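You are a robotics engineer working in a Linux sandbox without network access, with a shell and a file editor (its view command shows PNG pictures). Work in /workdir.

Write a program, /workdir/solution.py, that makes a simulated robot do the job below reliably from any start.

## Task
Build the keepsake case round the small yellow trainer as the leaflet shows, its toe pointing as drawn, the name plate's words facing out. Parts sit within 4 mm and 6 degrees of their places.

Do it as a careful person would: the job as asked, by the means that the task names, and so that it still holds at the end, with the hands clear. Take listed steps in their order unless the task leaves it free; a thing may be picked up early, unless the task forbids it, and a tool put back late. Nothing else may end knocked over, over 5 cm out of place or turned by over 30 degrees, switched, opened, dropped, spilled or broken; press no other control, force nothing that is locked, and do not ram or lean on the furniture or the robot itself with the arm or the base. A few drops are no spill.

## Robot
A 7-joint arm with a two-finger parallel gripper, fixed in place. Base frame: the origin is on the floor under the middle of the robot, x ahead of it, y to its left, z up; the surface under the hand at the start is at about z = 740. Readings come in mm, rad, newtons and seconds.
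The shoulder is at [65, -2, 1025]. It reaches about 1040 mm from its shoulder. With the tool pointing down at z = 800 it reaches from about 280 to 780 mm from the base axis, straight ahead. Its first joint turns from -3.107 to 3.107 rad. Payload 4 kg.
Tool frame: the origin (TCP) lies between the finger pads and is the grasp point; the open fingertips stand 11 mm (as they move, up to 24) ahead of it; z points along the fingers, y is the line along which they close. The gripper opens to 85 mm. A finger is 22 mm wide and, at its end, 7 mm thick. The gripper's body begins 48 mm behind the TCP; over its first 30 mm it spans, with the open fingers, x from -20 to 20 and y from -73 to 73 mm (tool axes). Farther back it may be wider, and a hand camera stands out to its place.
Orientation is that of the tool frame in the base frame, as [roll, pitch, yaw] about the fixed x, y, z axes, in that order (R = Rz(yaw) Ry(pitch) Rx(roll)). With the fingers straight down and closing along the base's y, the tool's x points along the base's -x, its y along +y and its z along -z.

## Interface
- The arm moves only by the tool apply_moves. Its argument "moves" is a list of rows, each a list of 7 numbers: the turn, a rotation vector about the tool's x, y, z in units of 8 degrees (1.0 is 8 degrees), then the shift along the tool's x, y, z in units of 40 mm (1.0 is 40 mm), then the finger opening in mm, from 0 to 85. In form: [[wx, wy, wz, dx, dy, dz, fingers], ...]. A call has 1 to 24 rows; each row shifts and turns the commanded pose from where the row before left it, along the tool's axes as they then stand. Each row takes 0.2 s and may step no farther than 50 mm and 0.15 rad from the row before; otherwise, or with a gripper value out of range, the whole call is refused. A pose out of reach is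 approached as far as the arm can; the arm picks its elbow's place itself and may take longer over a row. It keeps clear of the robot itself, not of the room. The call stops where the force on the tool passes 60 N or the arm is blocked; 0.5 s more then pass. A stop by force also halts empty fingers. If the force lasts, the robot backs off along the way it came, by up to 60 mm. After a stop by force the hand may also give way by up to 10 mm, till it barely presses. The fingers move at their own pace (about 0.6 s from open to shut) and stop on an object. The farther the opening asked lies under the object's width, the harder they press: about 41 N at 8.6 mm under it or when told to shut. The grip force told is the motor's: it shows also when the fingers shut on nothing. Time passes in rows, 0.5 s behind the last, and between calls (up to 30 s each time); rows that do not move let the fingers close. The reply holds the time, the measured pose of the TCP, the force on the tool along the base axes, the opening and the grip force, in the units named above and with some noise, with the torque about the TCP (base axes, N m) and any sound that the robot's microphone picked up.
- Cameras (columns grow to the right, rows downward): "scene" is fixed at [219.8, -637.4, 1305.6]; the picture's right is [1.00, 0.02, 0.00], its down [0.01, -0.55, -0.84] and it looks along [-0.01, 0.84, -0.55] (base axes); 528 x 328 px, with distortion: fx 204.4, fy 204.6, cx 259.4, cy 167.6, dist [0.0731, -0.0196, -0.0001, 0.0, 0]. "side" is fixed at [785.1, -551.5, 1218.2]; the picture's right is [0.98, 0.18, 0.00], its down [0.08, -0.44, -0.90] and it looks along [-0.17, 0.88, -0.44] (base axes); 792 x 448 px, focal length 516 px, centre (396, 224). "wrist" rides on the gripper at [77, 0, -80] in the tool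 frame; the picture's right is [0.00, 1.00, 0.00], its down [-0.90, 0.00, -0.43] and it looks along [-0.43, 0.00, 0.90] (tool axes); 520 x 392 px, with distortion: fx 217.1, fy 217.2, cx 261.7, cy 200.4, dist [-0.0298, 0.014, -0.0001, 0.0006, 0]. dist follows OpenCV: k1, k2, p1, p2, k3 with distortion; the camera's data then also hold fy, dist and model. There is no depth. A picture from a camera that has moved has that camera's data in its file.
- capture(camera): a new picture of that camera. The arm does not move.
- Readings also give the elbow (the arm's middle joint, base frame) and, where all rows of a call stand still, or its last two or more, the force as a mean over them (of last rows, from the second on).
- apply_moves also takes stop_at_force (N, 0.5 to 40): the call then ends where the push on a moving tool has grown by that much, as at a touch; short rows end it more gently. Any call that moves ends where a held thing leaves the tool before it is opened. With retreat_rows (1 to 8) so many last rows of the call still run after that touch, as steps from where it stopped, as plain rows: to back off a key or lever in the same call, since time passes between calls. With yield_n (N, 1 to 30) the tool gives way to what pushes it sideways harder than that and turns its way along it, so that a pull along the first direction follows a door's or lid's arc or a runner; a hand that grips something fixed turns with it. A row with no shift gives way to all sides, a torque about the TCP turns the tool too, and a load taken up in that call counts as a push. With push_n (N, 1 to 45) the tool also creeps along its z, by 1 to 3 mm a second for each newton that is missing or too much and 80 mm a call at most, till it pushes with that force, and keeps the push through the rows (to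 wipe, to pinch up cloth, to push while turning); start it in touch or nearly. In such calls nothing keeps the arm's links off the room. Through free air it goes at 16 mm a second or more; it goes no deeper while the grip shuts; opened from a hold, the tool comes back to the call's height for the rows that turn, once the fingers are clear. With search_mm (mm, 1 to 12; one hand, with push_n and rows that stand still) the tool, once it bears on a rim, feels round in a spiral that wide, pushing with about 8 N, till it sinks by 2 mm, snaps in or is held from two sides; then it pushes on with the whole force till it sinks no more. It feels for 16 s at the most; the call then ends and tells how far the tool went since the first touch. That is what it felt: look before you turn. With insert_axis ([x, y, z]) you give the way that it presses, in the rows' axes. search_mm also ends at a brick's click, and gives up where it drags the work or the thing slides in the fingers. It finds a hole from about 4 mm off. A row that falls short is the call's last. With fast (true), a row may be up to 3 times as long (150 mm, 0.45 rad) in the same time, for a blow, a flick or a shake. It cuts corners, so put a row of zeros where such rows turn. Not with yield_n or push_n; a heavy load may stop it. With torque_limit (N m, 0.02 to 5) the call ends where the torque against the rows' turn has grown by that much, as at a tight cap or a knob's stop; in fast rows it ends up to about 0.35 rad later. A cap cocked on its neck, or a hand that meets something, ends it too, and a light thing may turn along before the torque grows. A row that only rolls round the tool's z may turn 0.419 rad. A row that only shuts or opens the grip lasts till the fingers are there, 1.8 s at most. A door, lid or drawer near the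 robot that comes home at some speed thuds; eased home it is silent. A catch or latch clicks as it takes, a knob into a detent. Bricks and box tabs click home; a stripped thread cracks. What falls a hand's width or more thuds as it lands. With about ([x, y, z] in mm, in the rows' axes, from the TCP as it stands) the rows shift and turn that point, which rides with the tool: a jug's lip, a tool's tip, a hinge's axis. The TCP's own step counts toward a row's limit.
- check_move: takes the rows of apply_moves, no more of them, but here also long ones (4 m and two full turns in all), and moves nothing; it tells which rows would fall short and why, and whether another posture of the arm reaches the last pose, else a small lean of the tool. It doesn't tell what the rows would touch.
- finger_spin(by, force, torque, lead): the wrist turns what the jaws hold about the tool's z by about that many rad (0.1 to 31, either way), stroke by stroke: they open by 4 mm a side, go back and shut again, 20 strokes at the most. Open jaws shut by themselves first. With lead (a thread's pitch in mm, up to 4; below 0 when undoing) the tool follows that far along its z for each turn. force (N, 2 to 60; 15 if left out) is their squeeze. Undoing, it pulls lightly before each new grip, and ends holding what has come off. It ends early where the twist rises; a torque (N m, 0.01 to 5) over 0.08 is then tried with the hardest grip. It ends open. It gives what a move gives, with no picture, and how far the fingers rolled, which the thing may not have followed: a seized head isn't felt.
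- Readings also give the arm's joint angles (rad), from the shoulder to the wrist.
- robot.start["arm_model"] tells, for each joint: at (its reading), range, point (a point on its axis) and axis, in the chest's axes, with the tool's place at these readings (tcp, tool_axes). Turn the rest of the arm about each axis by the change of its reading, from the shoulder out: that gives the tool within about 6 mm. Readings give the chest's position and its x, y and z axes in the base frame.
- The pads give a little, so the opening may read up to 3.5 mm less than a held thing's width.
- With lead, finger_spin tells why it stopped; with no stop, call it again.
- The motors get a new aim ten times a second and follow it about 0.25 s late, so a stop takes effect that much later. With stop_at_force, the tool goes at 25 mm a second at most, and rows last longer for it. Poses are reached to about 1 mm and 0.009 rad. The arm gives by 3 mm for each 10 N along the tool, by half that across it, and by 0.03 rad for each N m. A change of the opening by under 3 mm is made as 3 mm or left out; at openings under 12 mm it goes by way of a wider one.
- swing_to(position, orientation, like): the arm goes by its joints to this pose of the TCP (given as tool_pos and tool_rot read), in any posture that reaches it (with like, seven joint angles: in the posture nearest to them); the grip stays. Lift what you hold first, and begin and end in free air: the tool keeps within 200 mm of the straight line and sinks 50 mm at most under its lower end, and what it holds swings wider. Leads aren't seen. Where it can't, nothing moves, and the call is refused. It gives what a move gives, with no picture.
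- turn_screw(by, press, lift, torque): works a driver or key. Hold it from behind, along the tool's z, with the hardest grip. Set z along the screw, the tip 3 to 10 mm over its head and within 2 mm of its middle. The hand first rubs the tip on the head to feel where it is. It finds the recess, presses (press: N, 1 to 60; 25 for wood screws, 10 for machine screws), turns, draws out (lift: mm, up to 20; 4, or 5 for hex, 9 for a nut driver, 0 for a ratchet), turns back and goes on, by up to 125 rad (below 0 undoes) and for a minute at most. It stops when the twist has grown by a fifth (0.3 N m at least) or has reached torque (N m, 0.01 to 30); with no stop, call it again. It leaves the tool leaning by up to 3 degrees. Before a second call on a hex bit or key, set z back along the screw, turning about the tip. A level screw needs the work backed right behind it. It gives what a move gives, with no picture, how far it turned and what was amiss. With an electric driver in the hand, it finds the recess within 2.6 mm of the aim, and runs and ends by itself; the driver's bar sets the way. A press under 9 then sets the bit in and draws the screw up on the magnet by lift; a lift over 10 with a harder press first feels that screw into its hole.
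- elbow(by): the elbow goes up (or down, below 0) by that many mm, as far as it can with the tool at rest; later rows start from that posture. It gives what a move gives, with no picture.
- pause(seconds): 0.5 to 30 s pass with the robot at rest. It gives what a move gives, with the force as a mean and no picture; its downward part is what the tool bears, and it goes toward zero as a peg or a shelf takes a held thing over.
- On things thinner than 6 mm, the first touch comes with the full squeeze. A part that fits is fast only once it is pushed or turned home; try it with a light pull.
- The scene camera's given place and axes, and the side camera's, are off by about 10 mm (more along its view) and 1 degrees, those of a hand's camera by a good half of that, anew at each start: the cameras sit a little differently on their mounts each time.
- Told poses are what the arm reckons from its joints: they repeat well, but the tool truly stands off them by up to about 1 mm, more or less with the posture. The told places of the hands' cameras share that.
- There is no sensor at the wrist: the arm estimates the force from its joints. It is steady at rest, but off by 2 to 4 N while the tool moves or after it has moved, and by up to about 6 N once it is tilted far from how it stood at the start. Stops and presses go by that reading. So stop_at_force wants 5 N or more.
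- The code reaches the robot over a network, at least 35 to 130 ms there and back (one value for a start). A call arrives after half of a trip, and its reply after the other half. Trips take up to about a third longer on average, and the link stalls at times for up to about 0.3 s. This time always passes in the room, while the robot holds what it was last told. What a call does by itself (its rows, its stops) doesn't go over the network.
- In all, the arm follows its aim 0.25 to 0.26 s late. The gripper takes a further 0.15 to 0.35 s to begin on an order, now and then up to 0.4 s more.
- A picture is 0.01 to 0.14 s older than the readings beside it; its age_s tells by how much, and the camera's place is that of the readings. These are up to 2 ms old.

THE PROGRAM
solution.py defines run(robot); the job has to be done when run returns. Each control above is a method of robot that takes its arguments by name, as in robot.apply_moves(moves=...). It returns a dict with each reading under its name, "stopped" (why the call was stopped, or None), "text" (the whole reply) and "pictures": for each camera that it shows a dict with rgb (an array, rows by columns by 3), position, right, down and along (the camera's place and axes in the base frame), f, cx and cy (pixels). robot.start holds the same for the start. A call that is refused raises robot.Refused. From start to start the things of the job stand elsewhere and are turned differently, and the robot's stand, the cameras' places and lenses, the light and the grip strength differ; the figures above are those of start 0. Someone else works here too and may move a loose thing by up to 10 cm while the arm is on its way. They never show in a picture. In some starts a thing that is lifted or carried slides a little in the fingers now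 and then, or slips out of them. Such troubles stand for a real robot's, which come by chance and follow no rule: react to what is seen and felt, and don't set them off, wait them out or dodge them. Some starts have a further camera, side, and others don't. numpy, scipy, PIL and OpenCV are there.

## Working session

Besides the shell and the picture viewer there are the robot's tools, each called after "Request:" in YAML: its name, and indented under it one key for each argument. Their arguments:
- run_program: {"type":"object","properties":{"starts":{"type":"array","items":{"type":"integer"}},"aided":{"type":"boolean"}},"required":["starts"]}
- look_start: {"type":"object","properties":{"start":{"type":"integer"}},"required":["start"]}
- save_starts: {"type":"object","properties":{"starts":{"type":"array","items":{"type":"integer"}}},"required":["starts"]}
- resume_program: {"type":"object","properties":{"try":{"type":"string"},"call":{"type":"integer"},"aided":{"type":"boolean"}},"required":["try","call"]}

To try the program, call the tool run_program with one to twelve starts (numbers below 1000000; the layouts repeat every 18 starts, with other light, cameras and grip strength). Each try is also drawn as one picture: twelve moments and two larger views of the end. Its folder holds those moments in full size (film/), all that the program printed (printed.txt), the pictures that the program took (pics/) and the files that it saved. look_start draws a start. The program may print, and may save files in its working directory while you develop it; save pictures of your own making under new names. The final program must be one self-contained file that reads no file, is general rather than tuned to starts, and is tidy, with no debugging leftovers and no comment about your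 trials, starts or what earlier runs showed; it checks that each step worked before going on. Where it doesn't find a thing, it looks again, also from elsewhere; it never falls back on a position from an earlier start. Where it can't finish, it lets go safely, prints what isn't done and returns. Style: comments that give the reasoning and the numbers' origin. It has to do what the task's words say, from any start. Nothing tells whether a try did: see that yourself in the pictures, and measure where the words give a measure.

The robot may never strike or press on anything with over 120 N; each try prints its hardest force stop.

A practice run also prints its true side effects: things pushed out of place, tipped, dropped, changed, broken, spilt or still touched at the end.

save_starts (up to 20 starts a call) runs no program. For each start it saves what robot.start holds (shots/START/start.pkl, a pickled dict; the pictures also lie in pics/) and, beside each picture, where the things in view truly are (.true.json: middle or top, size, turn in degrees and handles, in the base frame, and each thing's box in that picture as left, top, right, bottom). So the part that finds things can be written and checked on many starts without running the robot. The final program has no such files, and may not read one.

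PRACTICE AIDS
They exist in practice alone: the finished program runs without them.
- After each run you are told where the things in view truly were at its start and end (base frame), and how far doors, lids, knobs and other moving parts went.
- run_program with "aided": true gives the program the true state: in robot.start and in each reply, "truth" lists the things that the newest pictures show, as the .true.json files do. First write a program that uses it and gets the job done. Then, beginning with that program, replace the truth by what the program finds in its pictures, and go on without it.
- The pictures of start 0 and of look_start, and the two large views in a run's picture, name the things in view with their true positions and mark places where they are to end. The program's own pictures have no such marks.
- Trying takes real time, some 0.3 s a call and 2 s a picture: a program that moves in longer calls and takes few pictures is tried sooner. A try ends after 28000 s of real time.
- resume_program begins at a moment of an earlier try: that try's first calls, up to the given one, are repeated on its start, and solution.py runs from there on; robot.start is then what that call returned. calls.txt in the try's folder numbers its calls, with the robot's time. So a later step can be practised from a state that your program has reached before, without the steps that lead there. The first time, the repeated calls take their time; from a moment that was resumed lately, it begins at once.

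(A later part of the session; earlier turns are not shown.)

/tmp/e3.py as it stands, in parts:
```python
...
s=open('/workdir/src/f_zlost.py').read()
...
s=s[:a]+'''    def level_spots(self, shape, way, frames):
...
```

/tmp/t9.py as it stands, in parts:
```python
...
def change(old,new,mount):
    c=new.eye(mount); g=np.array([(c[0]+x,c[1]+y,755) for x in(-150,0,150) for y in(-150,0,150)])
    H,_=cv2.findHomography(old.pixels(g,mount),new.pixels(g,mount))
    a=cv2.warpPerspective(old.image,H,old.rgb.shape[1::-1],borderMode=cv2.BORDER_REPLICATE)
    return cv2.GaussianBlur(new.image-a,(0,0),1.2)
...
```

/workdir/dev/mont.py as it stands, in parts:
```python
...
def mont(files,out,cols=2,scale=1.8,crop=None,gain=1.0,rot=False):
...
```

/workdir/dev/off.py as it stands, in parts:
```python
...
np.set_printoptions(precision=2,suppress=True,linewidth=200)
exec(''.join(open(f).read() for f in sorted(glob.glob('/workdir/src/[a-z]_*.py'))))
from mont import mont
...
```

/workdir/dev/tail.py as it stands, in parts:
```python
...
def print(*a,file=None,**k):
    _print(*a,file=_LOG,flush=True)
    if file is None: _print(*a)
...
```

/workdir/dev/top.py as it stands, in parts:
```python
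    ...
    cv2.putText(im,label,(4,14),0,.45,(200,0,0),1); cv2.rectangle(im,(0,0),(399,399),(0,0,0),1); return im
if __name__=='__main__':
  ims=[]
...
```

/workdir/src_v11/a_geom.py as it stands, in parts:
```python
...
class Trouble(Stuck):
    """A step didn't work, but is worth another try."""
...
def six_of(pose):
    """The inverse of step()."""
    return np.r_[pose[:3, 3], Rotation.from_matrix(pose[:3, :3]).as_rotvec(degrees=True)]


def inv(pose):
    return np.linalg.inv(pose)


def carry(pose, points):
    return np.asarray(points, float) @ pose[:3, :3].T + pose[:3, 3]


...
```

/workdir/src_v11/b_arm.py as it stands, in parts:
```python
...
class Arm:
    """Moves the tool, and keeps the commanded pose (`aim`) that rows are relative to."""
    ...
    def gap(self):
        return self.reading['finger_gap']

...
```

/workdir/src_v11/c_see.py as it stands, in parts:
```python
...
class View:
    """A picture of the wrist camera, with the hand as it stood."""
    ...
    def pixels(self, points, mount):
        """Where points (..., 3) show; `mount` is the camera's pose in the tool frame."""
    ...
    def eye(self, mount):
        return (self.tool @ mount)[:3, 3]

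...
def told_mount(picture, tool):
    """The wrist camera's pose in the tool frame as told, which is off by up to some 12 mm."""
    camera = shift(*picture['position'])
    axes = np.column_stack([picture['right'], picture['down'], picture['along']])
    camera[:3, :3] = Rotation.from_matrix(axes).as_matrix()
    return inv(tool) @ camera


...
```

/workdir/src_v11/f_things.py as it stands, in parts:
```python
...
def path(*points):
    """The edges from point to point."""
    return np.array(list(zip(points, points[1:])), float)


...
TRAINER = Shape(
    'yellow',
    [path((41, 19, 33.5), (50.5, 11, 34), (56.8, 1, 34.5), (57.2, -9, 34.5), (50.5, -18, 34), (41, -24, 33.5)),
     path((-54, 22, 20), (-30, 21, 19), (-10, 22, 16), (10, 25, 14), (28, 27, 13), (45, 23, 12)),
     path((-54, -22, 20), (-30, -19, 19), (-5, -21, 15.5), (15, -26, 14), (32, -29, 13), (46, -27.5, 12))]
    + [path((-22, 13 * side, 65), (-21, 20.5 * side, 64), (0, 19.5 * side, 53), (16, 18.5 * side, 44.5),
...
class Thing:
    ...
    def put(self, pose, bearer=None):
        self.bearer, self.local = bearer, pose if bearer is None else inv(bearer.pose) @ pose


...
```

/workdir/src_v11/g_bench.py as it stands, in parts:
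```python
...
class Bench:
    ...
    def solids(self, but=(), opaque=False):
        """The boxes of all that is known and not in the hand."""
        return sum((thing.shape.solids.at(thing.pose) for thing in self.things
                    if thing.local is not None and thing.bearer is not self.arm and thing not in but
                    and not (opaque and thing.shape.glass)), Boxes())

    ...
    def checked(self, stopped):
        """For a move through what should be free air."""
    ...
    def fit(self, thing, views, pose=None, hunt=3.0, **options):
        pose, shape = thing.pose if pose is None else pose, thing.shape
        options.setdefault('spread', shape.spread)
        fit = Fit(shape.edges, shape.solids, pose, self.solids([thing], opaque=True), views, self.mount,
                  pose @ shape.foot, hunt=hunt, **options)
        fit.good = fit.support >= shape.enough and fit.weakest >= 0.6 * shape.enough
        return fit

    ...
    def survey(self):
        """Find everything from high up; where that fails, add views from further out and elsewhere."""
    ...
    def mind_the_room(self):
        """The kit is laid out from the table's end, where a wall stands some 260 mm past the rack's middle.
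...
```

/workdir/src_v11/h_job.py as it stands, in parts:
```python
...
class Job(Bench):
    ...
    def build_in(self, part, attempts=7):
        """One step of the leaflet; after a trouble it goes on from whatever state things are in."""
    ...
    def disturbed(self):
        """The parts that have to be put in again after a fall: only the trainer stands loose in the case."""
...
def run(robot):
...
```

Request:
run_program:
  starts: [120,121,122,123,124,125,126,127,128,129,130,131]

```text
start 120: the program ran to its end; ended at 606 s after 300 calls; force stops 0; side effects: none; picture: runs/038_start120/film.png
truly, at the start (base frame, mm): oak case base middle [500.0, 302.0, 750.0], turned 48.0 degrees; case back wall middle [246.0, 567.0, 809.0], turned 45.0 degrees; grooved post middle [594.0, 128.0, 809.0], turned -50.0 degrees; grooved post middle [633.0, 82.0, 809.0], turned -50.0 degrees; small yellow trainer middle [714.0, 187.0, 785.0], turned 40.0 degrees; short pane middle [294.0, 420.0, 799.0], turned 45.0 degrees; short pane middle [393.0, 519.0, 799.0], turned 45.0 degrees; long pane middle [294.0, 519.0, 799.0], turned 45.0 degrees; name plate middle [573.0, 71.0, 764.0], turned -50.0 degrees; oak case lid middle [795.0, -21.0, 767.0], turned -46.0 degrees; case lid board middle [719.0, 95.0, 752.0], turned -50.0 degrees
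truly, at the end (base frame, mm): oak case base middle [500.0, 301.0, 750.0], turned 48.0 degrees; case back wall middle [455.0, 342.0, 804.0], turned 48.0 degrees; grooved post middle [454.0, 191.0, 804.0], turned 48.0 degrees; grooved post middle [605.0, 360.0, 804.0], turned 138.0 degrees; small yellow trainer middle [493.0, 308.0, 797.0], turned 48.0 degrees; short pane middle [417.0, 224.0, 810.0], turned -42.0 degrees; short pane middle [567.0, 393.0, 810.0], turned -42.0 degrees; long pane middle [530.0, 275.0, 810.0], turned 48.0 degrees; name plate middle [549.0, 258.0, 767.0], turned 48.0 degrees; oak case lid middle [492.0, 309.0, 870.0], turned 48.0 degrees; pane rack middle [295.0, 518.0, 753.0], turned -45.0 degrees; leaflet middle [692.0, 570.0, 873.0], turned -43.0 degrees; case lid board middle [719.0, 95.0, 752.0], turned -50.0 degrees
The case is built.

start 121: the program ran to its end; ended at 608 s after 313 calls; force stops 0; side effects: none; picture: runs/038_start121/film.png
truly, at the start (base frame, mm): oak case base middle [461.0, 404.0, 750.0], turned -51.0 degrees; case back wall middle [231.0, 684.0, 809.0], turned 36.0 degrees; grooved post middle [548.0, 217.0, 809.0], turned -43.0 degrees; grooved post middle [592.0, 176.0, 809.0], turned -43.0 degrees; small yellow trainer middle [659.0, 291.0, 785.0], turned 47.0 degrees; short pane middle [255.0, 531.0, 799.0], turned 36.0 degrees; short pane middle [368.0, 613.0, 799.0], turned 36.0 degrees; long pane middle [271.0, 629.0, 799.0], turned 36.0 degrees; name plate middle [534.0, 158.0, 764.0], turned -43.0 degrees; oak case lid middle [819.0, 144.0, 764.0], turned -94.0 degrees
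truly, at the end (base frame, mm): oak case base middle [461.0, 404.0, 750.0], turned -51.0 degrees; case back wall middle [508.0, 442.0, 804.0], turned -51.0 degrees; grooved post middle [359.0, 467.0, 804.0], turned -51.0 degrees; grooved post middle [501.0, 291.0, 804.0], turned 38.0 degrees; small yellow trainer middle [469.0, 411.0, 797.0], turned -52.0 degrees; short pane middle [398.0, 498.0, 810.0], turned 39.0 degrees; short pane middle [540.0, 323.0, 810.0], turned 39.0 degrees; long pane middle [431.0, 380.0, 810.0], turned 129.0 degrees; name plate middle [410.0, 363.0, 767.0], turned -51.0 degrees; oak case lid middle [469.0, 411.0, 870.0], turned -51.0 degrees; pane rack middle [272.0, 627.0, 753.0], turned -54.0 degrees; case lid board middle [676.0, 201.0, 752.0], turned -43.0 degrees; leaflet middle [706.0, 627.0, 873.0], turned -54.0 degrees
The case is built.

start 122: the program ran to its end; ended at 624 s after 304 calls; force stops 0; side effects: none; picture: runs/038_start122/film.png
truly, at the start (base frame, mm): oak case base middle [487.0, 189.0, 750.0], turned 40.0 degrees; case back wall middle [250.0, 453.0, 809.0], turned 42.0 degrees; grooved post middle [565.0, 8.0, 809.0], turned -49.0 degrees; grooved post middle [605.0, -37.0, 809.0], turned -49.0 degrees; small yellow trainer middle [684.0, 71.0, 785.0], turned 41.0 degrees; short pane middle [290.0, 303.0, 799.0], turned 42.0 degrees; short pane middle [394.0, 397.0, 799.0], turned 42.0 degrees; long pane middle [295.0, 402.0, 799.0], turned 42.0 degrees; name plate middle [546.0, -50.0, 764.0], turned -49.0 degrees; oak case lid middle [783.0, -80.0, 767.0], turned -149.0 degrees; case lid board middle [691.0, -21.0, 752.0], turned -49.0 degrees
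truly, at the end (base frame, mm): oak case base middle [487.0, 189.0, 750.0], turned 40.0 degrees; case back wall middle [448.0, 235.0, 804.0], turned 40.0 degrees; grooved post middle [425.0, 86.0, 805.0], turned 39.0 degrees; grooved post middle [599.0, 231.0, 805.0], turned 131.0 degrees; small yellow trainer middle [479.0, 197.0, 797.0], turned 40.0 degrees; short pane middle [393.0, 125.0, 810.0], turned -50.0 degrees; short pane middle [567.0, 269.0, 810.0], turned -50.0 degrees; long pane middle [512.0, 158.0, 810.0], turned 40.0 degrees; name plate middle [529.0, 138.0, 767.0], turned 40.0 degrees; oak case lid middle [480.0, 196.0, 870.0], turned -140.0 degrees; pane rack middle [297.0, 401.0, 753.0], turned -48.0 degrees; leaflet middle [725.0, 351.0, 873.0], turned -45.0 degrees; case lid board middle [691.0, -21.0, 752.0], turned -49.0 degrees
The case is built.

start 123: the program ran to its end; ended at 597 s after 299 calls; force stops 0; side effects: none; picture: runs/038_start123/film.png
truly, at the start (base frame, mm): oak case base middle [413.0, 326.0, 750.0], turned -114.0 degrees; case back wall middle [165.0, 571.0, 809.0], turned 51.0 degrees; grooved post middle [481.0, 155.0, 809.0], turned -45.0 degrees; grooved post middle [524.0, 113.0, 809.0], turned -45.0 degrees; small yellow trainer middle [595.0, 225.0, 785.0], turned 45.0 degrees; short pane middle [229.0, 430.0, 799.0], turned 51.0 degrees; short pane middle [317.0, 539.0, 799.0], turned 51.0 degrees; long pane middle [218.0, 528.0, 799.0], turned 51.0 degrees; name plate middle [465.0, 97.0, 764.0], turned -45.0 degrees; oak case lid middle [690.0, 57.0, 767.0], turned -120.0 degrees; case lid board middle [609.0, 134.0, 752.0], turned -45.0 degrees
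truly, at the end (base frame, mm): oak case base middle [414.0, 327.0, 750.0], turned -114.0 degrees; case back wall middle [469.0, 302.0, 804.0], turned -114.0 degrees; grooved post middle [424.0, 446.0, 804.0], turned -114.0 degrees; grooved post middle [332.0, 239.0, 804.0], turned -24.0 degrees; small yellow trainer middle [423.0, 323.0, 797.0], turned -114.0 degrees; short pane middle [470.0, 426.0, 810.0], turned -24.0 degrees; short pane middle [377.0, 220.0, 810.0], turned -24.0 degrees; long pane middle [378.0, 342.0, 810.0], turned 66.0 degrees; name plate middle [354.0, 353.0, 767.0], turned -114.0 degrees; oak case lid middle [423.0, 322.0, 870.0], turned -114.0 degrees; pane rack middle [220.0, 527.0, 753.0], turned -39.0 degrees; leaflet middle [639.0, 537.0, 873.0], turned -37.0 degrees; case lid board middle [609.0, 134.0, 752.0], turned -45.0 degrees
The case is built.

start 124: the program ran to its end; ended at 588 s after 237 calls; force stops 0; side effects: none; picture: runs/038_start124/film.png
truly, at the start (base frame, mm): oak case base middle [526.0, 241.0, 750.0], turned -101.0 degrees; case back wall middle [306.0, 513.0, 809.0], turned 54.0 degrees; grooved post middle [634.0, 83.0, 809.0], turned -45.0 degrees; grooved post middle [677.0, 40.0, 809.0], turned -45.0 degrees; small yellow trainer middle [748.0, 153.0, 785.0], turned 45.0 degrees; short pane middle [377.0, 376.0, 799.0], turned 54.0 degrees; short pane middle [459.0, 490.0, 799.0], turned 54.0 degrees; long pane middle [361.0, 474.0, 799.0], turned 54.0 degrees; name plate middle [618.0, 24.0, 764.0], turned -45.0 degrees; oak case lid middle [890.0, -6.0, 767.0], turned 151.0 degrees; case lid board middle [762.0, 62.0, 752.0], turned -45.0 degrees
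truly, at the end (base frame, mm): oak case base middle [526.0, 241.0, 750.0], turned -101.0 degrees; case back wall middle [586.0, 230.0, 804.0], turned -100.0 degrees; grooved post middle [508.0, 359.0, 804.0], turned -100.0 degrees; grooved post middle [467.0, 137.0, 804.0], turned -11.0 degrees; small yellow trainer middle [538.0, 239.0, 797.0], turned -101.0 degrees; short pane middle [377.0, 376.0, 799.0], turned 54.0 degrees; short pane middle [458.0, 490.0, 799.0], turned 54.0 degrees; long pane middle [361.0, 474.0, 799.0], turned 54.0 degrees; name plate middle [618.0, 24.0, 764.0], turned -45.0 degrees; oak case lid middle [890.0, -6.0, 767.0], turned 151.0 degrees; leaflet middle [756.0, 476.0, 873.0], turned -44.0 degrees; pane rack middle [362.0, 472.0, 753.0], turned -36.0 degrees; case lid board middle [762.0, 62.0, 752.0], turned -45.0 degrees
Trouble with the trainer: the trainer is not seen in its place.
Trouble with the trainer: the trainer is no longer where it was seen.
Trouble with the trainer: the trainer is no longer where it was seen.
Stopped: the trainer is not to be found. Not in place: trainer, left pane, right pane, long pane, name plate, lid.

start 125: the program ran to its end; ended at 783 s after 350 calls; force stops 0; side effects: none; picture: runs/038_start125/film.png
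truly, at the start (base frame, mm): oak case base middle [425.0, 230.0, 750.0], turned -138.0 degrees; case back wall middle [226.0, 471.0, 809.0], turned 39.0 degrees; grooved post middle [566.0, 23.0, 809.0], turned -50.0 degrees; grooved post middle [605.0, -23.0, 809.0], turned -50.0 degrees; small yellow trainer middle [685.0, 83.0, 785.0], turned 40.0 degrees; short pane middle [259.0, 320.0, 799.0], turned 39.0 degrees; short pane middle [367.0, 408.0, 799.0], turned 39.0 degrees; long pane middle [269.0, 418.0, 799.0], turned 39.0 degrees; name plate middle [545.0, -34.0, 764.0], turned -50.0 degrees; oak case lid middle [758.0, -118.0, 767.0], turned 46.0 degrees; leaflet middle [686.0, 423.0, 873.0], turned -42.0 degrees; pane rack middle [270.0, 417.0, 753.0], turned -51.0 degrees
truly, at the end (base frame, mm): oak case base middle [426.0, 233.0, 750.0], turned -139.0 degrees; case back wall middle [465.0, 187.0, 804.0], turned -139.0 degrees; grooved post middle [486.0, 337.0, 804.0], turned -139.0 degrees; grooved post middle [314.0, 190.0, 804.0], turned -49.0 degrees; small yellow trainer middle [433.0, 225.0, 797.0], turned -139.0 degrees; short pane middle [519.0, 299.0, 810.0], turned -50.0 degrees; short pane middle [347.0, 152.0, 810.0], turned -49.0 degrees; long pane middle [407.0, 357.0, 758.0], turned 36.0 degrees; name plate middle [545.0, -34.0, 764.0], turned -50.0 degrees; oak case lid middle [758.0, -118.0, 767.0], turned 46.0 degrees; pane rack middle [270.0, 417.0, 753.0], turned -51.0 degrees; leaflet middle [686.0, 423.0, 873.0], turned -42.0 degrees
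Trouble with the long pane: the long pane slipped out of the fingers.
Trouble with the long pane: the long pane does not go in.
Trouble with the long pane: the arm was stopped on its way (stopped in row 8: the force on the tool changed by as much as was asked; the commanded pose now lies on the row's line, as far along as the tool got).
Trouble with the long pane: the long pane slipped out of the fingers.
Trouble with the long pane: the long pane slipped out of the fingers.
Stopped: no grip on the long pane is both within reach and clear. Not in place: long pane, name plate, lid.

start 126: the program ran to its end; ended at 640 s after 320 calls; force stops 0; side effects: none; picture: runs/038_start126/film.png
truly, at the start (base frame, mm): oak case base middle [534.0, 333.0, 750.0], turned -147.0 degrees; case back wall middle [300.0, 584.0, 809.0], turned 48.0 degrees; grooved post middle [664.0, 127.0, 809.0], turned -46.0 degrees; grooved post middle [706.0, 84.0, 809.0], turned -46.0 degrees; small yellow trainer middle [780.0, 195.0, 785.0], turned 44.0 degrees; short pane middle [356.0, 440.0, 799.0], turned 48.0 degrees; short pane middle [449.0, 544.0, 799.0], turned 48.0 degrees; long pane middle [350.0, 539.0, 799.0], turned 48.0 degrees; name plate middle [647.0, 69.0, 764.0], turned -46.0 degrees; oak case lid middle [804.0, 0.0, 766.0], turned -135.0 degrees; case lid board middle [791.0, 104.0, 752.0], turned -46.0 degrees
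truly, at the end (base frame, mm): oak case base middle [538.0, 335.0, 750.0], turned -170.0 degrees; case back wall middle [548.0, 275.0, 805.0], turned -170.0 degrees; grooved post middle [642.0, 393.0, 805.0], turned -170.0 degrees; grooved post middle [420.0, 355.0, 805.0], turned -80.0 degrees; small yellow trainer middle [539.0, 325.0, 797.0], turned -170.0 degrees; short pane middle [651.0, 343.0, 810.0], turned 100.0 degrees; short pane middle [428.0, 305.0, 810.0], turned 100.0 degrees; long pane middle [531.0, 374.0, 810.0], turned 10.0 degrees; name plate middle [526.0, 400.0, 767.0], turned -170.0 degrees; oak case lid middle [539.0, 324.0, 870.0], turned -170.0 degrees; leaflet middle [822.0, 495.0, 873.0], turned -35.0 degrees; pane rack middle [352.0, 538.0, 753.0], turned -42.0 degrees; case lid board middle [791.0, 104.0, 752.0], turned -46.0 degrees
The case is built.

start 127: the program ran to its end; ended at 469 s after 191 calls; force stops 0; side effects: none; picture: runs/038_start127/film.png
truly, at the start (base frame, mm): oak case base middle [448.0, 219.0, 750.0], turned 22.0 degrees; case back wall middle [228.0, 447.0, 809.0], turned 49.0 degrees; grooved post middle [543.0, -5.0, 809.0], turned -37.0 degrees; grooved post middle [591.0, -41.0, 809.0], turned -37.0 degrees; small yellow trainer middle [646.0, 81.0, 785.0], turned 53.0 degrees; short pane middle [286.0, 303.0, 799.0], turned 49.0 degrees; short pane middle [378.0, 408.0, 799.0], turned 49.0 degrees; long pane middle [279.0, 402.0, 799.0], turned 49.0 degrees; name plate middle [535.0, -65.0, 764.0], turned -37.0 degrees; oak case lid middle [805.0, -52.0, 767.0], turned 11.0 degrees; case lid board middle [672.0, -8.0, 752.0], turned -37.0 degrees
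truly, at the end (base frame, mm): oak case base middle [448.0, 219.0, 750.0], turned 22.0 degrees; case back wall middle [425.0, 275.0, 804.0], turned 22.0 degrees; grooved post middle [358.0, 140.0, 804.0], turned 23.0 degrees; grooved post middle [567.0, 224.0, 804.0], turned 112.0 degrees; small yellow trainer middle [640.0, 69.0, 785.0], turned 91.0 degrees; short pane middle [286.0, 303.0, 799.0], turned 49.0 degrees; short pane middle [378.0, 408.0, 799.0], turned 49.0 degrees; long pane middle [279.0, 402.0, 799.0], turned 49.0 degrees; name plate middle [535.0, -65.0, 764.0], turned -37.0 degrees; oak case lid middle [805.0, -52.0, 767.0], turned 11.0 degrees; leaflet middle [665.0, 410.0, 873.0], turned -47.0 degrees; case lid board middle [672.0, -8.0, 752.0], turned -37.0 degrees
Trouble with the trainer: the trainer slipped out of the fingers.
Stopped: the trainer is not to be found. Not in place: trainer, left pane, right pane, long pane, name plate, lid.

start 128: the program ran to its end; ended at 696 s after 340 calls; force stops 0; side effects: none; picture: runs/038_start128/film.png
truly, at the start (base frame, mm): oak case base middle [589.0, 336.0, 750.0], turned 56.0 degrees; case back wall middle [369.0, 552.0, 809.0], turned 41.0 degrees; grooved post middle [669.0, 122.0, 809.0], turned -46.0 degrees; grooved post middle [710.0, 78.0, 809.0], turned -46.0 degrees; small yellow trainer middle [784.0, 189.0, 785.0], turned 44.0 degrees; short pane middle [405.0, 402.0, 799.0], turned 41.0 degrees; short pane middle [512.0, 493.0, 799.0], turned 41.0 degrees; long pane middle [413.0, 501.0, 799.0], turned 41.0 degrees; name plate middle [651.0, 64.0, 764.0], turned -46.0 degrees; oak case lid middle [915.0, 26.0, 767.0], turned 82.0 degrees
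truly, at the end (base frame, mm): oak case base middle [555.0, 314.0, 750.0], turned 67.0 degrees; case back wall middle [499.0, 338.0, 804.0], turned 67.0 degrees; grooved post middle [546.0, 195.0, 805.0], turned 67.0 degrees; grooved post middle [636.0, 402.0, 804.0], turned 156.0 degrees; small yellow trainer middle [544.0, 319.0, 797.0], turned 67.0 degrees; short pane middle [500.0, 215.0, 810.0], turned -24.0 degrees; short pane middle [591.0, 422.0, 810.0], turned -23.0 degrees; long pane middle [590.0, 298.0, 810.0], turned 67.0 degrees; name plate middle [615.0, 288.0, 767.0], turned 67.0 degrees; oak case lid middle [545.0, 318.0, 870.0], turned 66.0 degrees; pane rack middle [414.0, 499.0, 753.0], turned -49.0 degrees; leaflet middle [766.0, 529.0, 873.0], turned -45.0 degrees; case lid board middle [795.0, 97.0, 752.0], turned -46.0 degrees
The case is built.

start 129: the program ran to its end; ended at 928 s after 449 calls; force stops 0; side effects: kc end1 on the floor; picture: runs/038_start129/film.png
truly, at the start (base frame, mm): oak case base middle [609.0, 335.0, 750.0], turned -133.0 degrees; case back wall middle [354.0, 511.0, 809.0], turned 58.0 degrees; grooved post middle [687.0, 67.0, 809.0], turned -36.0 degrees; grooved post middle [736.0, 32.0, 809.0], turned -36.0 degrees; small yellow trainer middle [789.0, 154.0, 785.0], turned 54.0 degrees; short pane middle [435.0, 379.0, 799.0], turned 58.0 degrees; short pane middle [509.0, 498.0, 799.0], turned 58.0 degrees; long pane middle [412.0, 475.0, 799.0], turned 58.0 degrees; name plate middle [680.0, 7.0, 764.0], turned -36.0 degrees; oak case lid middle [915.0, 2.0, 767.0], turned -156.0 degrees; pane rack middle [414.0, 474.0, 753.0], turned -32.0 degrees
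truly, at the end (base frame, mm): oak case base middle [587.0, 309.0, 750.0], turned -113.0 degrees; case back wall middle [643.0, 286.0, 804.0], turned -113.0 degrees; grooved post middle [594.0, 429.0, 804.0], turned -112.0 degrees; grooved post middle [507.0, 220.0, 804.0], turned -25.0 degrees; small yellow trainer middle [597.0, 306.0, 797.0], turned -113.0 degrees; short pane middle [640.0, 410.0, 810.0], turned -23.0 degrees; short pane middle [115.0, 363.0, 1.0], turned 81.0 degrees; long pane middle [412.0, 475.0, 799.0], turned 58.0 degrees; name plate middle [680.0, 7.0, 764.0], turned -36.0 degrees; oak case lid middle [915.0, 2.0, 767.0], turned -156.0 degrees; leaflet middle [873.0, 459.0, 873.0], turned -50.0 degrees; pane rack middle [414.0, 474.0, 753.0], turned -32.0 degrees
Trouble with the right pane: the right pane does not go in.
Trouble with the right pane: the right pane does not go in.
Trouble with the right pane: the right pane slipped out of the fingers.
Trouble with the right pane: the right pane is no longer where it was seen.
Stopped: the right pane is not to be found. Not in place: right pane, long pane, name plate, lid.

start 130: the program ran to its end; ended at 647 s after 328 calls; force stops 0; side effects: none; picture: runs/038_start130/film.png
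truly, at the start (base frame, mm): oak case base middle [568.0, 385.0, 750.0], turned 44.0 degrees; case back wall middle [358.0, 606.0, 809.0], turned 42.0 degrees; grooved post middle [643.0, 194.0, 809.0], turned -38.0 degrees; grooved post middle [690.0, 158.0, 809.0], turned -38.0 degrees; small yellow trainer middle [747.0, 278.0, 785.0], turned 52.0 degrees; short pane middle [399.0, 457.0, 799.0], turned 42.0 degrees; short pane middle [503.0, 551.0, 799.0], turned 42.0 degrees; long pane middle [404.0, 556.0, 799.0], turned 42.0 degrees; name plate middle [634.0, 134.0, 764.0], turned -38.0 degrees; oak case lid middle [822.0, 73.0, 765.0], turned -138.0 degrees; pane rack middle [405.0, 555.0, 753.0], turned -48.0 degrees
truly, at the end (base frame, mm): oak case base middle [534.0, 357.0, 750.0], turned 22.0 degrees; case back wall middle [512.0, 413.0, 804.0], turned 22.0 degrees; grooved post middle [444.0, 279.0, 804.0], turned 22.0 degrees; grooved post middle [654.0, 362.0, 805.0], turned 112.0 degrees; small yellow trainer middle [530.0, 368.0, 797.0], turned 22.0 degrees; short pane middle [425.0, 325.0, 810.0], turned 112.0 degrees; short pane middle [635.0, 408.0, 810.0], turned 111.0 degrees; long pane middle [549.0, 321.0, 810.0], turned 22.0 degrees; name plate middle [559.0, 296.0, 767.0], turned 22.0 degrees; oak case lid middle [529.0, 367.0, 870.0], turned -158.0 degrees; pane rack middle [405.0, 555.0, 753.0], turned -48.0 degrees; case lid board middle [772.0, 190.0, 752.0], turned -38.0 degrees; leaflet middle [758.0, 636.0, 873.0], turned -43.0 degrees
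The case is built.

start 131: the program ran to its end; ended at 706 s after 346 calls; force stops 0; side effects: none; picture: runs/038_start131/film.png
truly, at the start (base frame, mm): oak case base middle [474.0, 343.0, 750.0], turned 147.0 degrees; case back wall middle [258.0, 625.0, 809.0], turned 50.0 degrees; grooved post middle [608.0, 188.0, 809.0], turned -42.0 degrees; grooved post middle [652.0, 148.0, 809.0], turned -42.0 degrees; small yellow trainer middle [718.0, 263.0, 785.0], turned 48.0 degrees; short pane middle [318.0, 482.0, 799.0], turned 50.0 degrees; short pane middle [408.0, 589.0, 799.0], turned 50.0 degrees; long pane middle [310.0, 581.0, 799.0], turned 50.0 degrees; name plate middle [594.0, 129.0, 764.0], turned -42.0 degrees; oak case lid middle [806.0, 49.0, 767.0], turned -100.0 degrees; pane rack middle [311.0, 580.0, 753.0], turned -40.0 degrees
truly, at the end (base frame, mm): oak case base middle [475.0, 343.0, 750.0], turned 147.0 degrees; case back wall middle [442.0, 292.0, 804.0], turned 147.0 degrees; grooved post middle [591.0, 316.0, 804.0], turned 147.0 degrees; grooved post middle [401.0, 438.0, 804.0], turned -122.0 degrees; small yellow trainer middle [469.0, 336.0, 797.0], turned 147.0 degrees; short pane middle [564.0, 273.0, 810.0], turned 57.0 degrees; short pane middle [374.0, 396.0, 810.0], turned 57.0 degrees; long pane middle [496.0, 377.0, 810.0], turned -33.0 degrees; name plate middle [510.0, 399.0, 767.0], turned 147.0 degrees; oak case lid middle [468.0, 334.0, 870.0], turned -33.0 degrees; pane rack middle [311.0, 580.0, 753.0], turned -40.0 degrees; case lid board middle [736.0, 173.0, 752.0], turned -42.0 degrees; leaflet middle [707.0, 617.0, 873.0], turned -41.0 degrees
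Trouble with the right post: the right post slipped out of the fingers.
The case is built.
```

```bash
cd /workdir && ls runs/038_start124 runs/038_start124/pics | head -30; cat runs/038_start124/pics/$(ls runs/038_start124/pics | grep json | sed -n 20p); cat dev/lost.py dev/resc.py dev/mont.py /tmp/m.py; ls runs/038_start124/pics | wc -l
```

```text
runs/038_start124:
calls.txt
film
film.png
pics
printed.txt
solution.py

runs/038_start124/pics:
000_scene.json
000_scene.png
000_side.json
000_side.png
000_wrist.json
000_wrist.png
004_wrist.json
004_wrist.png
007_wrist.json
007_wrist.png
011_wrist.json
011_wrist.png
014_wrist.json
014_wrist.png
018_wrist.json
018_wrist.png
022_wrist.json
022_wrist.png
026_wrist.json
026_wrist.png
030_wrist.json
{"position": [524.1, 435.4, 963.2], "right": [0.9833, -0.1823, -0.0012], "down": [-0.1639, -0.8867, 0.4325], "along": [-0.0798, -0.425, -0.9017], "f": 217.1, "cx": 261.7, "cy": 200.4, "fy": 217.2, "dist": [-0.0298, 0.014, -0.0001, 0.0006, 0], "model": "radial", "age_s": 0.05}exec(open('/workdir/dev/vw.py').read())
import ast
def known_of(T):
    K=[(Bench.TOP,'table'),(Boxes.of((*FELT,0,1.3)).at(T['base']),'felt')]
    return K+[(SH[n].solids.at(p),'mixed' if n in('trainer','leaflet') else SH[n].colours) for n,p in T.items()]
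def cases(pat):
    for r in sorted(glob.glob('/workdir/runs/'+pat)):
        r=os.path.basename(r); V=views(r); L=lines(r); out=[]
        for i,(k,t,x) in enumerate(L):
            if t=='far':
                name=x.split(' [')[0]; drop=np.array(x.split('[')[1].split(']')[0].split(),float)
                tr=ast.literal_eval(x[x.index('(['):]) if '([' in x else None
                nk=[kk for kk,tt,xx in L[i:] if tt=='near' and xx==name]
                out.append(dict(run=r,name=name,drop=drop,truth=tr,far=V[k-3:k+1],near=V[nk[0]-3:nk[0]+1] if nk else None,cast=table_chroma(V[:4])))
        yield r,out
def report(c,pose):
    t=c['truth']; e=np.array(t[0])-carry(pose,_CENTRE[c['name']]); tilt=np.degrees(np.arccos(pose[2,2]))
    return 'e %s tilt %.0f/%d yaw %.0f/%d'%(np.round(e,1),tilt,t[2],yaw_of(pose),t[1])
def overlay(v,m,name,pose,half=110):
    im=v.rgb.copy(); c=v.pixels(carry(pose,SH[name].solids.middle[0]),m).astype(int); im=cv2.resize(im,None,fx=2,fy=2,interpolation=cv2.INTER_CUBIC)
    for a,b in carry(pose,SH[name].edges):
        P=(v.pixels(np.linspace(a,b,12),m)*2+.5).round().astype(int)
        for p in P: cv2.circle(im,tuple(int(x) for x in p),0,(0,255,0),-1)
    im=cv2.copyMakeBorder(im,600,600,600,600,0); x,y=np.clip(c*2+600,2*half,1500); return cv2.resize(im[y-2*half:y+2*half,x-2*half:x+2*half],(320,320),interpolation=cv2.INTER_AREA)
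def oddsim(cl,k=None):
    o=cl.odds.max(0) if k is None else cl.odds[k]
    im=cl.view.rgb.astype(float)*.6; im[...,0]+=np.clip(o,0,2)*90; im[...,2]+=np.clip(-o,0,1.5)*25
    return np.clip(im,0,255).astype(np.uint8)
def note(*a): global LAST; LAST=a
def cached(c,key,T):
    f='/tmp/cl/%s_%s_%s.pkl'%(c['run'],c['name'].replace(' ','_'),key); os.makedirs('/tmp/cl',exist_ok=True)
    if os.path.exists(f):
        out=[]
        for v,(o,d) in zip(c[key],pickle.load(open(f,'rb'))):
            k=Clues.__new__(Clues); k.view,k.mount,k.odds,k.depth=v,v.d['mount'],o.astype(np.float32),d.astype(np.float32); k.eye=v.eye(k.mount); out.append(k)
        return out
    cl=[Clues(v,v.d['mount'],c['cast'],known_of(T),SH[c['name']].colours.split()) for v in c[key]]
    pickle.dump([(k.odds.astype(np.float16),np.minimum(k.depth,6e4).astype(np.float16)) for k in cl],open(f,'wb')); return cl
exec(open('/workdir/dev/vw.py').read())
OUT=[]
def note(*a): OUT.append(a)
class Fake:
    def __init__(s,k): s.start=pickle.load(open(f'/workdir/shots/{k%18}/start.pkl','rb'))
def scene(k,T,name,pose):
    j=Job(Fake(k))
    for t in j.things:
        if t.name in T: t.put(T[t.name])
    for p in j.parts:
        if p.name==name: break
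        p.put(j.base.pose@p.places[0],j.base)
    for p in j.parts[j.parts.index(p)+1:]:
        if p.holder: p.put(p.holder.pose@p.home,p.holder)
    part=next(p for p in j.parts if p.name==name); part.put(pose); part.astray=True
    part.put(Ground(j.solids([part]),pose[:3,3]).snapped(part.shape,pose))
    return j,part
def fallen(pat='.'):
    for n in sorted(f[-7:-4] for f in glob.glob('/workdir/dev/F0*.pkl')):
        F=pickle.load(open('/workdir/dev/F%s.pkl'%n,'rb')); P=pickle.load(open('/workdir/dev/P%s.pkl'%n,'rb'))
        for (r,name),p in F.items():
            if re.search(pat,r+' '+name) and name!='trainer': yield r,name,*scene(int(r[9:]),P[r,name][2],name,p)
LIM=np.array([3.054,2.199,3.054,2.53,3.054,2.042,3.054])
def ik(j,pose):
    q=j.arm.posture(pose); e=np.abs(six_of(inv(pose)@j.arm.forward(q)[0])).max()
    return '%s%s'%(np.round(q[[3,4,5,6]],1),' BAD %.0f'%e if e>3 or (np.abs(q)>LIM).any() else '')
import cv2,numpy as np,sys
def mont(files,out,cols=2,scale=1.8,crop=None,gain=1.0,rot=False):
    ims=[]
    for f in files:
        im=cv2.imread(f) if isinstance(f,str) else f
        if crop: im=im[crop[1]:crop[3],crop[0]:crop[2]]
        if rot: im=im[::-1,::-1]
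        im=cv2.convertScaleAbs(cv2.resize(im,None,fx=scale,fy=scale,interpolation=cv2.INTER_CUBIC),alpha=gain)
        if isinstance(f,str): cv2.putText(im,f.split('/')[-1],(5,15),0,0.5,(0,255,255),1)
        ims.append(im)
    H=max(i.shape[0] for i in ims);W=max(i.shape[1] for i in ims)
    ims=[cv2.copyMakeBorder(i,0,H-i.shape[0],0,W-i.shape[1],0) for i in ims]
    while len(ims)%cols: ims.append(ims[0]*0)
    cv2.imwrite(out,np.vstack([np.hstack(ims[i:i+cols]) for i in range(0,len(ims),cols)]))
exec(open('/workdir/dev/vw.py').read())
import sys
V=pickle.load(open(f'/workdir/runs/{sys.argv[1]}/views.pkl','rb'))
mont([V[int(k)]['pic']['wrist']['rgb'] for k in sys.argv[2:]],'/tmp/m.png',cols=2,scale=1)
114
```

```bash
cd /workdir && cat dev/vw.py; cat > dev/rp.py <<'EOF'
# offline replay of a final-build run from its pictures
import sys,os,glob,json,pickle,re,time
os.chdir('/tmp')
exec(''.join(open(f).read() for f in sorted(glob.glob('/workdir/src/[a-z]_*.py'))))
exec(open('/workdir/dev/mont.py').read())
np.set_printoptions(precision=2,suppress=True,linewidth=220)
QUIET=[False]
def note(tag,*a):
    if QUIET[0]: return
    out=[]
    for x in a:
        if isinstance(x,Thing): out.append(x.name)
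        elif isinstance(x,Fit): out.append('{sup %.2f/%.2f n%d d %s}'%(x.support,x.weakest,len(x.hits),np.round(x.change[:6],1)))
        else: out.append('%.1f'%x if isinstance(x,float) else str(x))
    print('  v%d %s:'%(J.k-1,tag),*out)
class Fake:
    def __init__(s,k): s.start=pickle.load(open(f'/workdir/shots/{k%18}/start.pkl','rb'))
class Done(Exception): pass
def recorded(run):
    f0=Fake(0); M=told_mount(f0.start['pictures']['wrist'],Arm(f0).pose); out=[]
    for f in sorted(glob.glob(f'/workdir/runs/{run}/pics/*_wrist.json'))[1:]:
        p=json.load(open(f)); p['rgb']=cv2.imread(f[:-4]+'png')[...,::-1].copy()
        out.append((int(os.path.basename(f)[:3]),p,told_mount(p,np.eye(4))@inv(M)))
    return out
class Replay(Job):
    def __init__(s,run,until=None):
        global J; J=s
        super().__init__(Fake(int(run.split('start')[1]))); s.R=recorded(run); s.k=0; s.V=[]; s.until=until; a=s.arm; a.reading=dict(a.reading,stopped=None); s.cur=None; s.states=[]
        def go(p): a.aim=p; a.reading.update(tool_pos=p[:3,3],tool_rot=Rotation.from_matrix(p[:3,:3]).as_euler('xyz'))
        s.go=go
        a.line=lambda *p,**k: go(p[-1]) if p else None
        def fingers_(o): a.opening=o; w=s.cur.grip.width if s.cur and s.cur.grip else 0; a.reading['finger_gap']=max(o,w)
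        a.fingers=fingers_; a.rest_a_moment=lambda:None
    def travel(s,goal): s.go(goal)
    def grasp(s,part,views): s.cur=part; super().grasp(part,views)
    def seat(s,part,place,entry):
        if s.k<len(s.R) and s.R[s.k][0]-s.R[s.k-1][0]>34: raise Trouble('does not go in (replay)')
        s.go(place@inv(part.local))
    def shoot(s):
        if s.k>=len(s.R) or s.k==s.until: raise Done
        n,p,tool=s.R[s.k]; e=np.abs(six_of(inv(s.arm.aim)@tool)).max()
        if e>12:
            print('  v%d call %d: pose differs by %.0f'%(s.k,n,e))
            if s.held: s.arm.reading['finger_gap']=0; s.checked(None)
        s.go(tool); s.k+=1; v=View(p,tool,s.arm.gap); s.V.append(v); v.n=n
        v.things={t.name:t.pose for t in s.things if t.local is not None}
        return v
    def play(s):
        to_do=list(s.parts)
        try:
            s.survey()
            while to_do: s.build_in(to_do[0]); to_do[:1]=s.disturbed()
        except (Stuck,Done) as e: print('end',repr(e))
        return s
def draw(j,v,shape,pose,half=70,out=400,col=(0,255,0)):
    z=4; m=j.mount; c=v.pixels(carry(pose,shape.solids.middle[0]),m); im=cv2.resize(v.rgb[...,::-1],None,fx=z,fy=z,interpolation=cv2.INTER_CUBIC)
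    for a,b in carry(pose,shape.edges):
        for p in (v.pixels(np.linspace(a,b,max(3,int(np.linalg.norm(a-b)/3))),m)*z+z/2-.5).round().astype(int): cv2.circle(im,tuple(int(x) for x in p),1,col,-1)
    im=cv2.copyMakeBorder(im,1500,1500,1500,1500,0); x,y=np.clip(c*z+1500,z*half,3800).astype(int); return cv2.resize(im[y-z*half:y+z*half,x-z*half:x+z*half],(out,out),interpolation=cv2.INTER_AREA)
def save(j,f):
    pickle.dump(dict(mount=j.mount,cast=j.cast,things={t.name:t.pose for t in j.things},V=[(v.things,v.opening) for v in j.V]),open(f,'wb'))
def load(run,k):
    """the replayed state at view k"""
    j=Replay(run); d=pickle.load(open(f'/tmp/{run}.pkl','rb')); j.mount,j.cast=d['mount'],d['cast']
    for (n,p,tool),(th,o) in zip(j.R,d['V']): v=View(p,tool,o); v.things=th; v.n=n; j.V.append(v)
    for t in j.things: t.put(j.V[k].things[t.name])
    j.mind_the_room(); j.k=k+1
    return j
if __name__=='__main__' and sys.argv[0].endswith('rp.py'):
    j=Replay(sys.argv[1]).play(); save(j,f'/tmp/{sys.argv[1]}.pkl')
EOF
(python3 dev/rp.py 038_start124 > /tmp/124.txt 2>&1 &  python3 dev/rp.py 038_start127 > /tmp/127.txt 2>&1; wait); cut -c1-170 /tmp/124.txt | grep -E 'trainer|differs|end|Trouble'; echo;  cut -c1-170 /tmp/127.txt | grep -E 'trainer|differs|end|Trouble'
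```

```text
exec(open('/workdir/dev/off.py').read())
import re
_t=open('/workdir/dev/tail.py').read()
exec(_t[_t.index('_NAMES'):_t.index('_LOG=')])
def views(run):
    L=pickle.load(open(f'/workdir/runs/{run}/views.pkl','rb')); out=[]
    for d in L:
        v=View(d['pic']['wrist'],d['tool'],d['gap']); v.d=d; out.append(v)
    return out
def lines(run):
    f=f'/workdir/runs/{run}/log.txt'
    if not os.path.exists(f): f=f'/workdir/runs/{run}/printed.txt'
    out=[]
    for l in open(f):
        m=re.match(r'\s*([\d.]+) v(\d+) ([^:]+): (.*)',l)
        if m: out.append((int(m[2]),m[3],m[4]))
    return out
def find(run,tag,name): return [k for k,t,r in lines(run) if t==tag and r.startswith(name)]
def terr(v,name,pose):
    L=[t for t in v.d['truth'] or [] if t['name']==_NAMES[name]]
    if not L: return np.full(5,np.nan)
    c=carry(pose,_CENTRE[name]); t=min(L,key=lambda t:np.linalg.norm(c-t['centre']))
    per=90 if 'post' in name or name in('rack','board') else 180
    return np.r_[(t['centre']-c)@pose[:3,:3],(t['yaw']-yaw_of(pose)+per/2)%per-per/2,t['tilt']]
SH={t.name:t.shape for g in kit() for t in g}
def others(v,name):
    h=v.d['held'] and v.d['held'][0]
    return sum((SH[n].solids.at(p) for n,p in v.d['things'].items() if n not in(name,h) and not SH[n].glass),Boxes())
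  v3 survey: trainer [747. 151.  49.] 0.85
  v7 twins: trainer [0.81, 0.32]
  v7 settled: trainer {sup 0.81/0.78 n514 d [ 0.1 -0.1 -0.1  0.   0.   0. ]}
  v24 twins: trainer [0.79, 0.39]
  v24 located: trainer {sup 0.79/0.79 n212 d [-0.2 -0.   0.3  0.   0.   0. ]}
  v24 plan: trainer 1.3 7 1 [ -74.93    0.     67.82 -123.66 -123.66    7.56]
  v25 before the grip: trainer {sup 0.78/0.78 n305 d [0.1 0.  0.2 0.  0.  0.2]} {sup 0.81/0.81 n93 d [ 0.7 -0.1 -0.4  0.   0.  -0.1]}
  v26 gripped: trainer 7 {sup 0.45/0.22 n87 d [-3.2 -0.6 10.8  0.4  4.3 -0.3]}
  v26 plan: trainer 0.9 1 1 [ -74.93    0.     67.82 -123.66 -123.66    7.56]
  v27 hover: trainer
  v28 in hand: trainer {sup 0.85/0.82 n72 d [ 0.8  0.  -0.6  0.2  1.2  0.9]}
  v29 placed: trainer {sup 0.60/0.52 n103 d [ 0.3  1.1 -0.   0.   0.   1.5]} [ 0.27  1.09 -0.01  0.    0.    1.5 ]
  v30 placed: trainer {sup 0.60/0.53 n198 d [ 0.5  1.3 -0.1  0.   0.   1.1]} [ 0.5   1.31 -0.07  0.    0.    1.11]
Trouble with the trainer: the trainer is not seen in its place.
  v31 twins: trainer [0.69, 0.57]
  v31 twins: trainer [0.68, 0.57]
  v31 twins: trainer [0.49, 0.43]
  v31 twins: trainer [0.46, 0.43]
  v31 twins: trainer [0.49, 0.54]
  v31 located: trainer {sup 0.69/0.61 n95 d [-0.   0.   0.1  0.   0.  -0.1]}
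  v31 plan: trainer 1.1 10 1 [ -74.93    0.     67.82 -123.66 -123.66    7.56]
  v32 call 187: pose differs by 139
  v32 before the grip: trainer {sup 0.63/0.58 n198 d [-0.4 -0.7 -0.   0.   0.   1.9]} {sup 0.59/0.51 n103 d [-0.1  0.1  0.   0.   0.   0.1]}
Trouble with the trainer: the trainer is no longer where it was seen.
  v33 call 190: pose differs by 82
  v33 twins: trainer [0.66, 0.48]
  v33 twins: trainer [0.57, 0.54]
  v33 twins: trainer [0.69, 0.58]
  v33 twins: trainer [0.49, 0.5]
  v33 twins: trainer [0.69, 0.54]
  v33 located: trainer {sup 0.69/0.69 n102 d [ 0.3  0.  -0.1  0.   0.  -0.1]}
  v33 plan: trainer 1.4 11 1 [ -74.93    0.     67.82 -123.66 -123.66    7.56]
  v34 call 193: pose differs by 53
  v34 before the grip: trainer {sup 0.57/0.57 n197 d [ 0.6 -0.  -0.2  0.   0.  -0.3]} {sup 0.54/0.43 n96 d [ 0.6  0.2  0.1  0.   0.  -0.3]}
Trouble with the trainer: the trainer is no longer where it was seen.
  v35 call 199: pose differs by 151
  v36 call 203: pose differs by 188
  v37 call 208: pose differs by 321
  v38 call 213: pose differs by 88
  v39 call 217: pose differs by 237
  v40 call 225: pose differs by 277
  v41 call 229: pose differs by 137
  v42 call 233: pose differs by 85
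  v42 sought: trainer {sup 0.58/0.53 n715 d [ 0.3  1.4 -1.   2.4 -1.2 -1.4]} 0.02 [-0.05 -0.19  0.98]
  v43 call 236: pose differs by 214
  v44 call 242: pose differs by 287
  v45 call 245: pose differs by 192
  v46 call 250: pose differs by 197
  v47 call 253: pose differs by 255
  v48 call 256: pose differs by 270
  v49 call 259: pose differs by 177
  v49 sought: trainer {sup 0.62/0.61 n1441 d [ 0.1 -0.5  0.2 -0.5  0.3  0.5]} 0.04 [-0.04 -0.02  1.  ]
end Stuck('the trainer is not to be found')

  v3 survey: trainer [640.  83.  58.] 0.89
  v7 twins: trainer [0.87, 0.47]
  v7 settled: trainer {sup 0.87/0.82 n425 d [ 0.  -0.  -0.1  0.   0.  -0. ]}
  v24 twins: trainer [0.82, 0.53]
  v24 located: trainer {sup 0.82/0.82 n210 d [-0.1 -0.   0.4  0.   0.   0. ]}
  v24 plan: trainer 1.3 11 1 [ -74.93   -0.     67.82  123.66 -123.66   -7.56]
  v25 before the grip: trainer {sup 0.81/0.81 n309 d [ 0.1 -0.1 -0.3  0.   0.   0.2]} {sup 0.84/0.79 n99 d [ 0.4  0.  -0.4  0.   0.   0.1]}
  v26 gripped: trainer 7 {sup 0.54/0.00 n89 d [-1.6 -0.5  5.9 -0.4  1.   0.2]}
  v26 plan: trainer 1.1 1 1 [ -74.93   -0.     67.82  123.66 -123.66   -7.56]
  v27 call 163: pose differs by 219
  v26 slipped: trainer [444.32 228.14 815.     0.    -0.    22.12] [645.75  80.78 749.28   0.     0.    53.18]
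Trouble with the trainer: the trainer slipped out of the fingers.
  v27 call 163: pose differs by 148
  v28 call 166: pose differs by 167
  v29 call 172: pose differs by 358
  v30 call 175: pose differs by 491
  v31 call 179: pose differs by 292
  v32 call 182: pose differs by 384
  v32 sought: trainer {sup 0.00/0.00 n0 d [0. 0. 0. 0. 0. 0.]} -0.02 [ 0.01  1.   -0.  ]
  v33 call 185: pose differs by 206
  v34 call 188: pose differs by 470
  v35 call 193: pose differs by 180
  v36 call 196: pose differs by 110
  v37 call 200: pose differs by 618
  v38 call 203: pose differs by 285
  v38 sought: trainer {sup 0.00/0.00 n0 d [0. 0. 0. 0. 0. 0.]} -0.02 [ 0.01  1.   -0.  ]
end Stuck('the trainer is not to be found')
```

```bash
cd /workdir && cat > /tmp/t2.py <<'EOF'
exec(open('/workdir/dev/rp.py').read())
j=load('038_start124',30); tr=j.parts[3]
ims=[]
for k,pose in ((23,j.V[25].things['trainer']),(25,j.V[25].things['trainer']),(29,None),(30,None),(31,None),(32,None)):
    v=j.V[k]
    if pose is None: pose=j.fit(tr,j.V[29:31]).pose
    ims.append(draw(j,v,TRAINER,pose,half=100,out=500))
mont(ims,'/tmp/m.png',cols=3,scale=1)
j=load('038_start127',27)
mont([v.rgb[...,::-1] for v in j.V[26:35]],'/tmp/m2.png',cols=3,scale=1)
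EOF
python3 /tmp/t2.py; sed -n 135,165p runs/038_start127/calls.txt | tr '\n' ';'
```

```text
135 271.3 s pause;136 271.4 s capture;137 275.5 s swing_to;138 276.6 s pause;139 276.7 s capture;140 278.3 s swing_to;141 289.9 s swing_to;142 291.3 s swing_to;143 292.4 s pause;144 292.4 s capture;145 296.7 s swing_to;146 297.7 s pause;147 297.8 s capture;148 315.8 s swing_to;149 316.8 s pause;150 316.9 s capture;151 317.7 s swing_to;152 318.7 s pause;153 318.8 s capture;154 321.6 s swing_to;155 322.6 s pause;156 322.7 s capture;157 323.6 s swing_to;158 324.6 s pause;159 324.7 s capture;160 348.9 s apply_moves;161 355.5 s swing_to;162 356.6 s pause;163 356.6 s capture;164 360.0 s swing_to;165 361.0 s pause;
```

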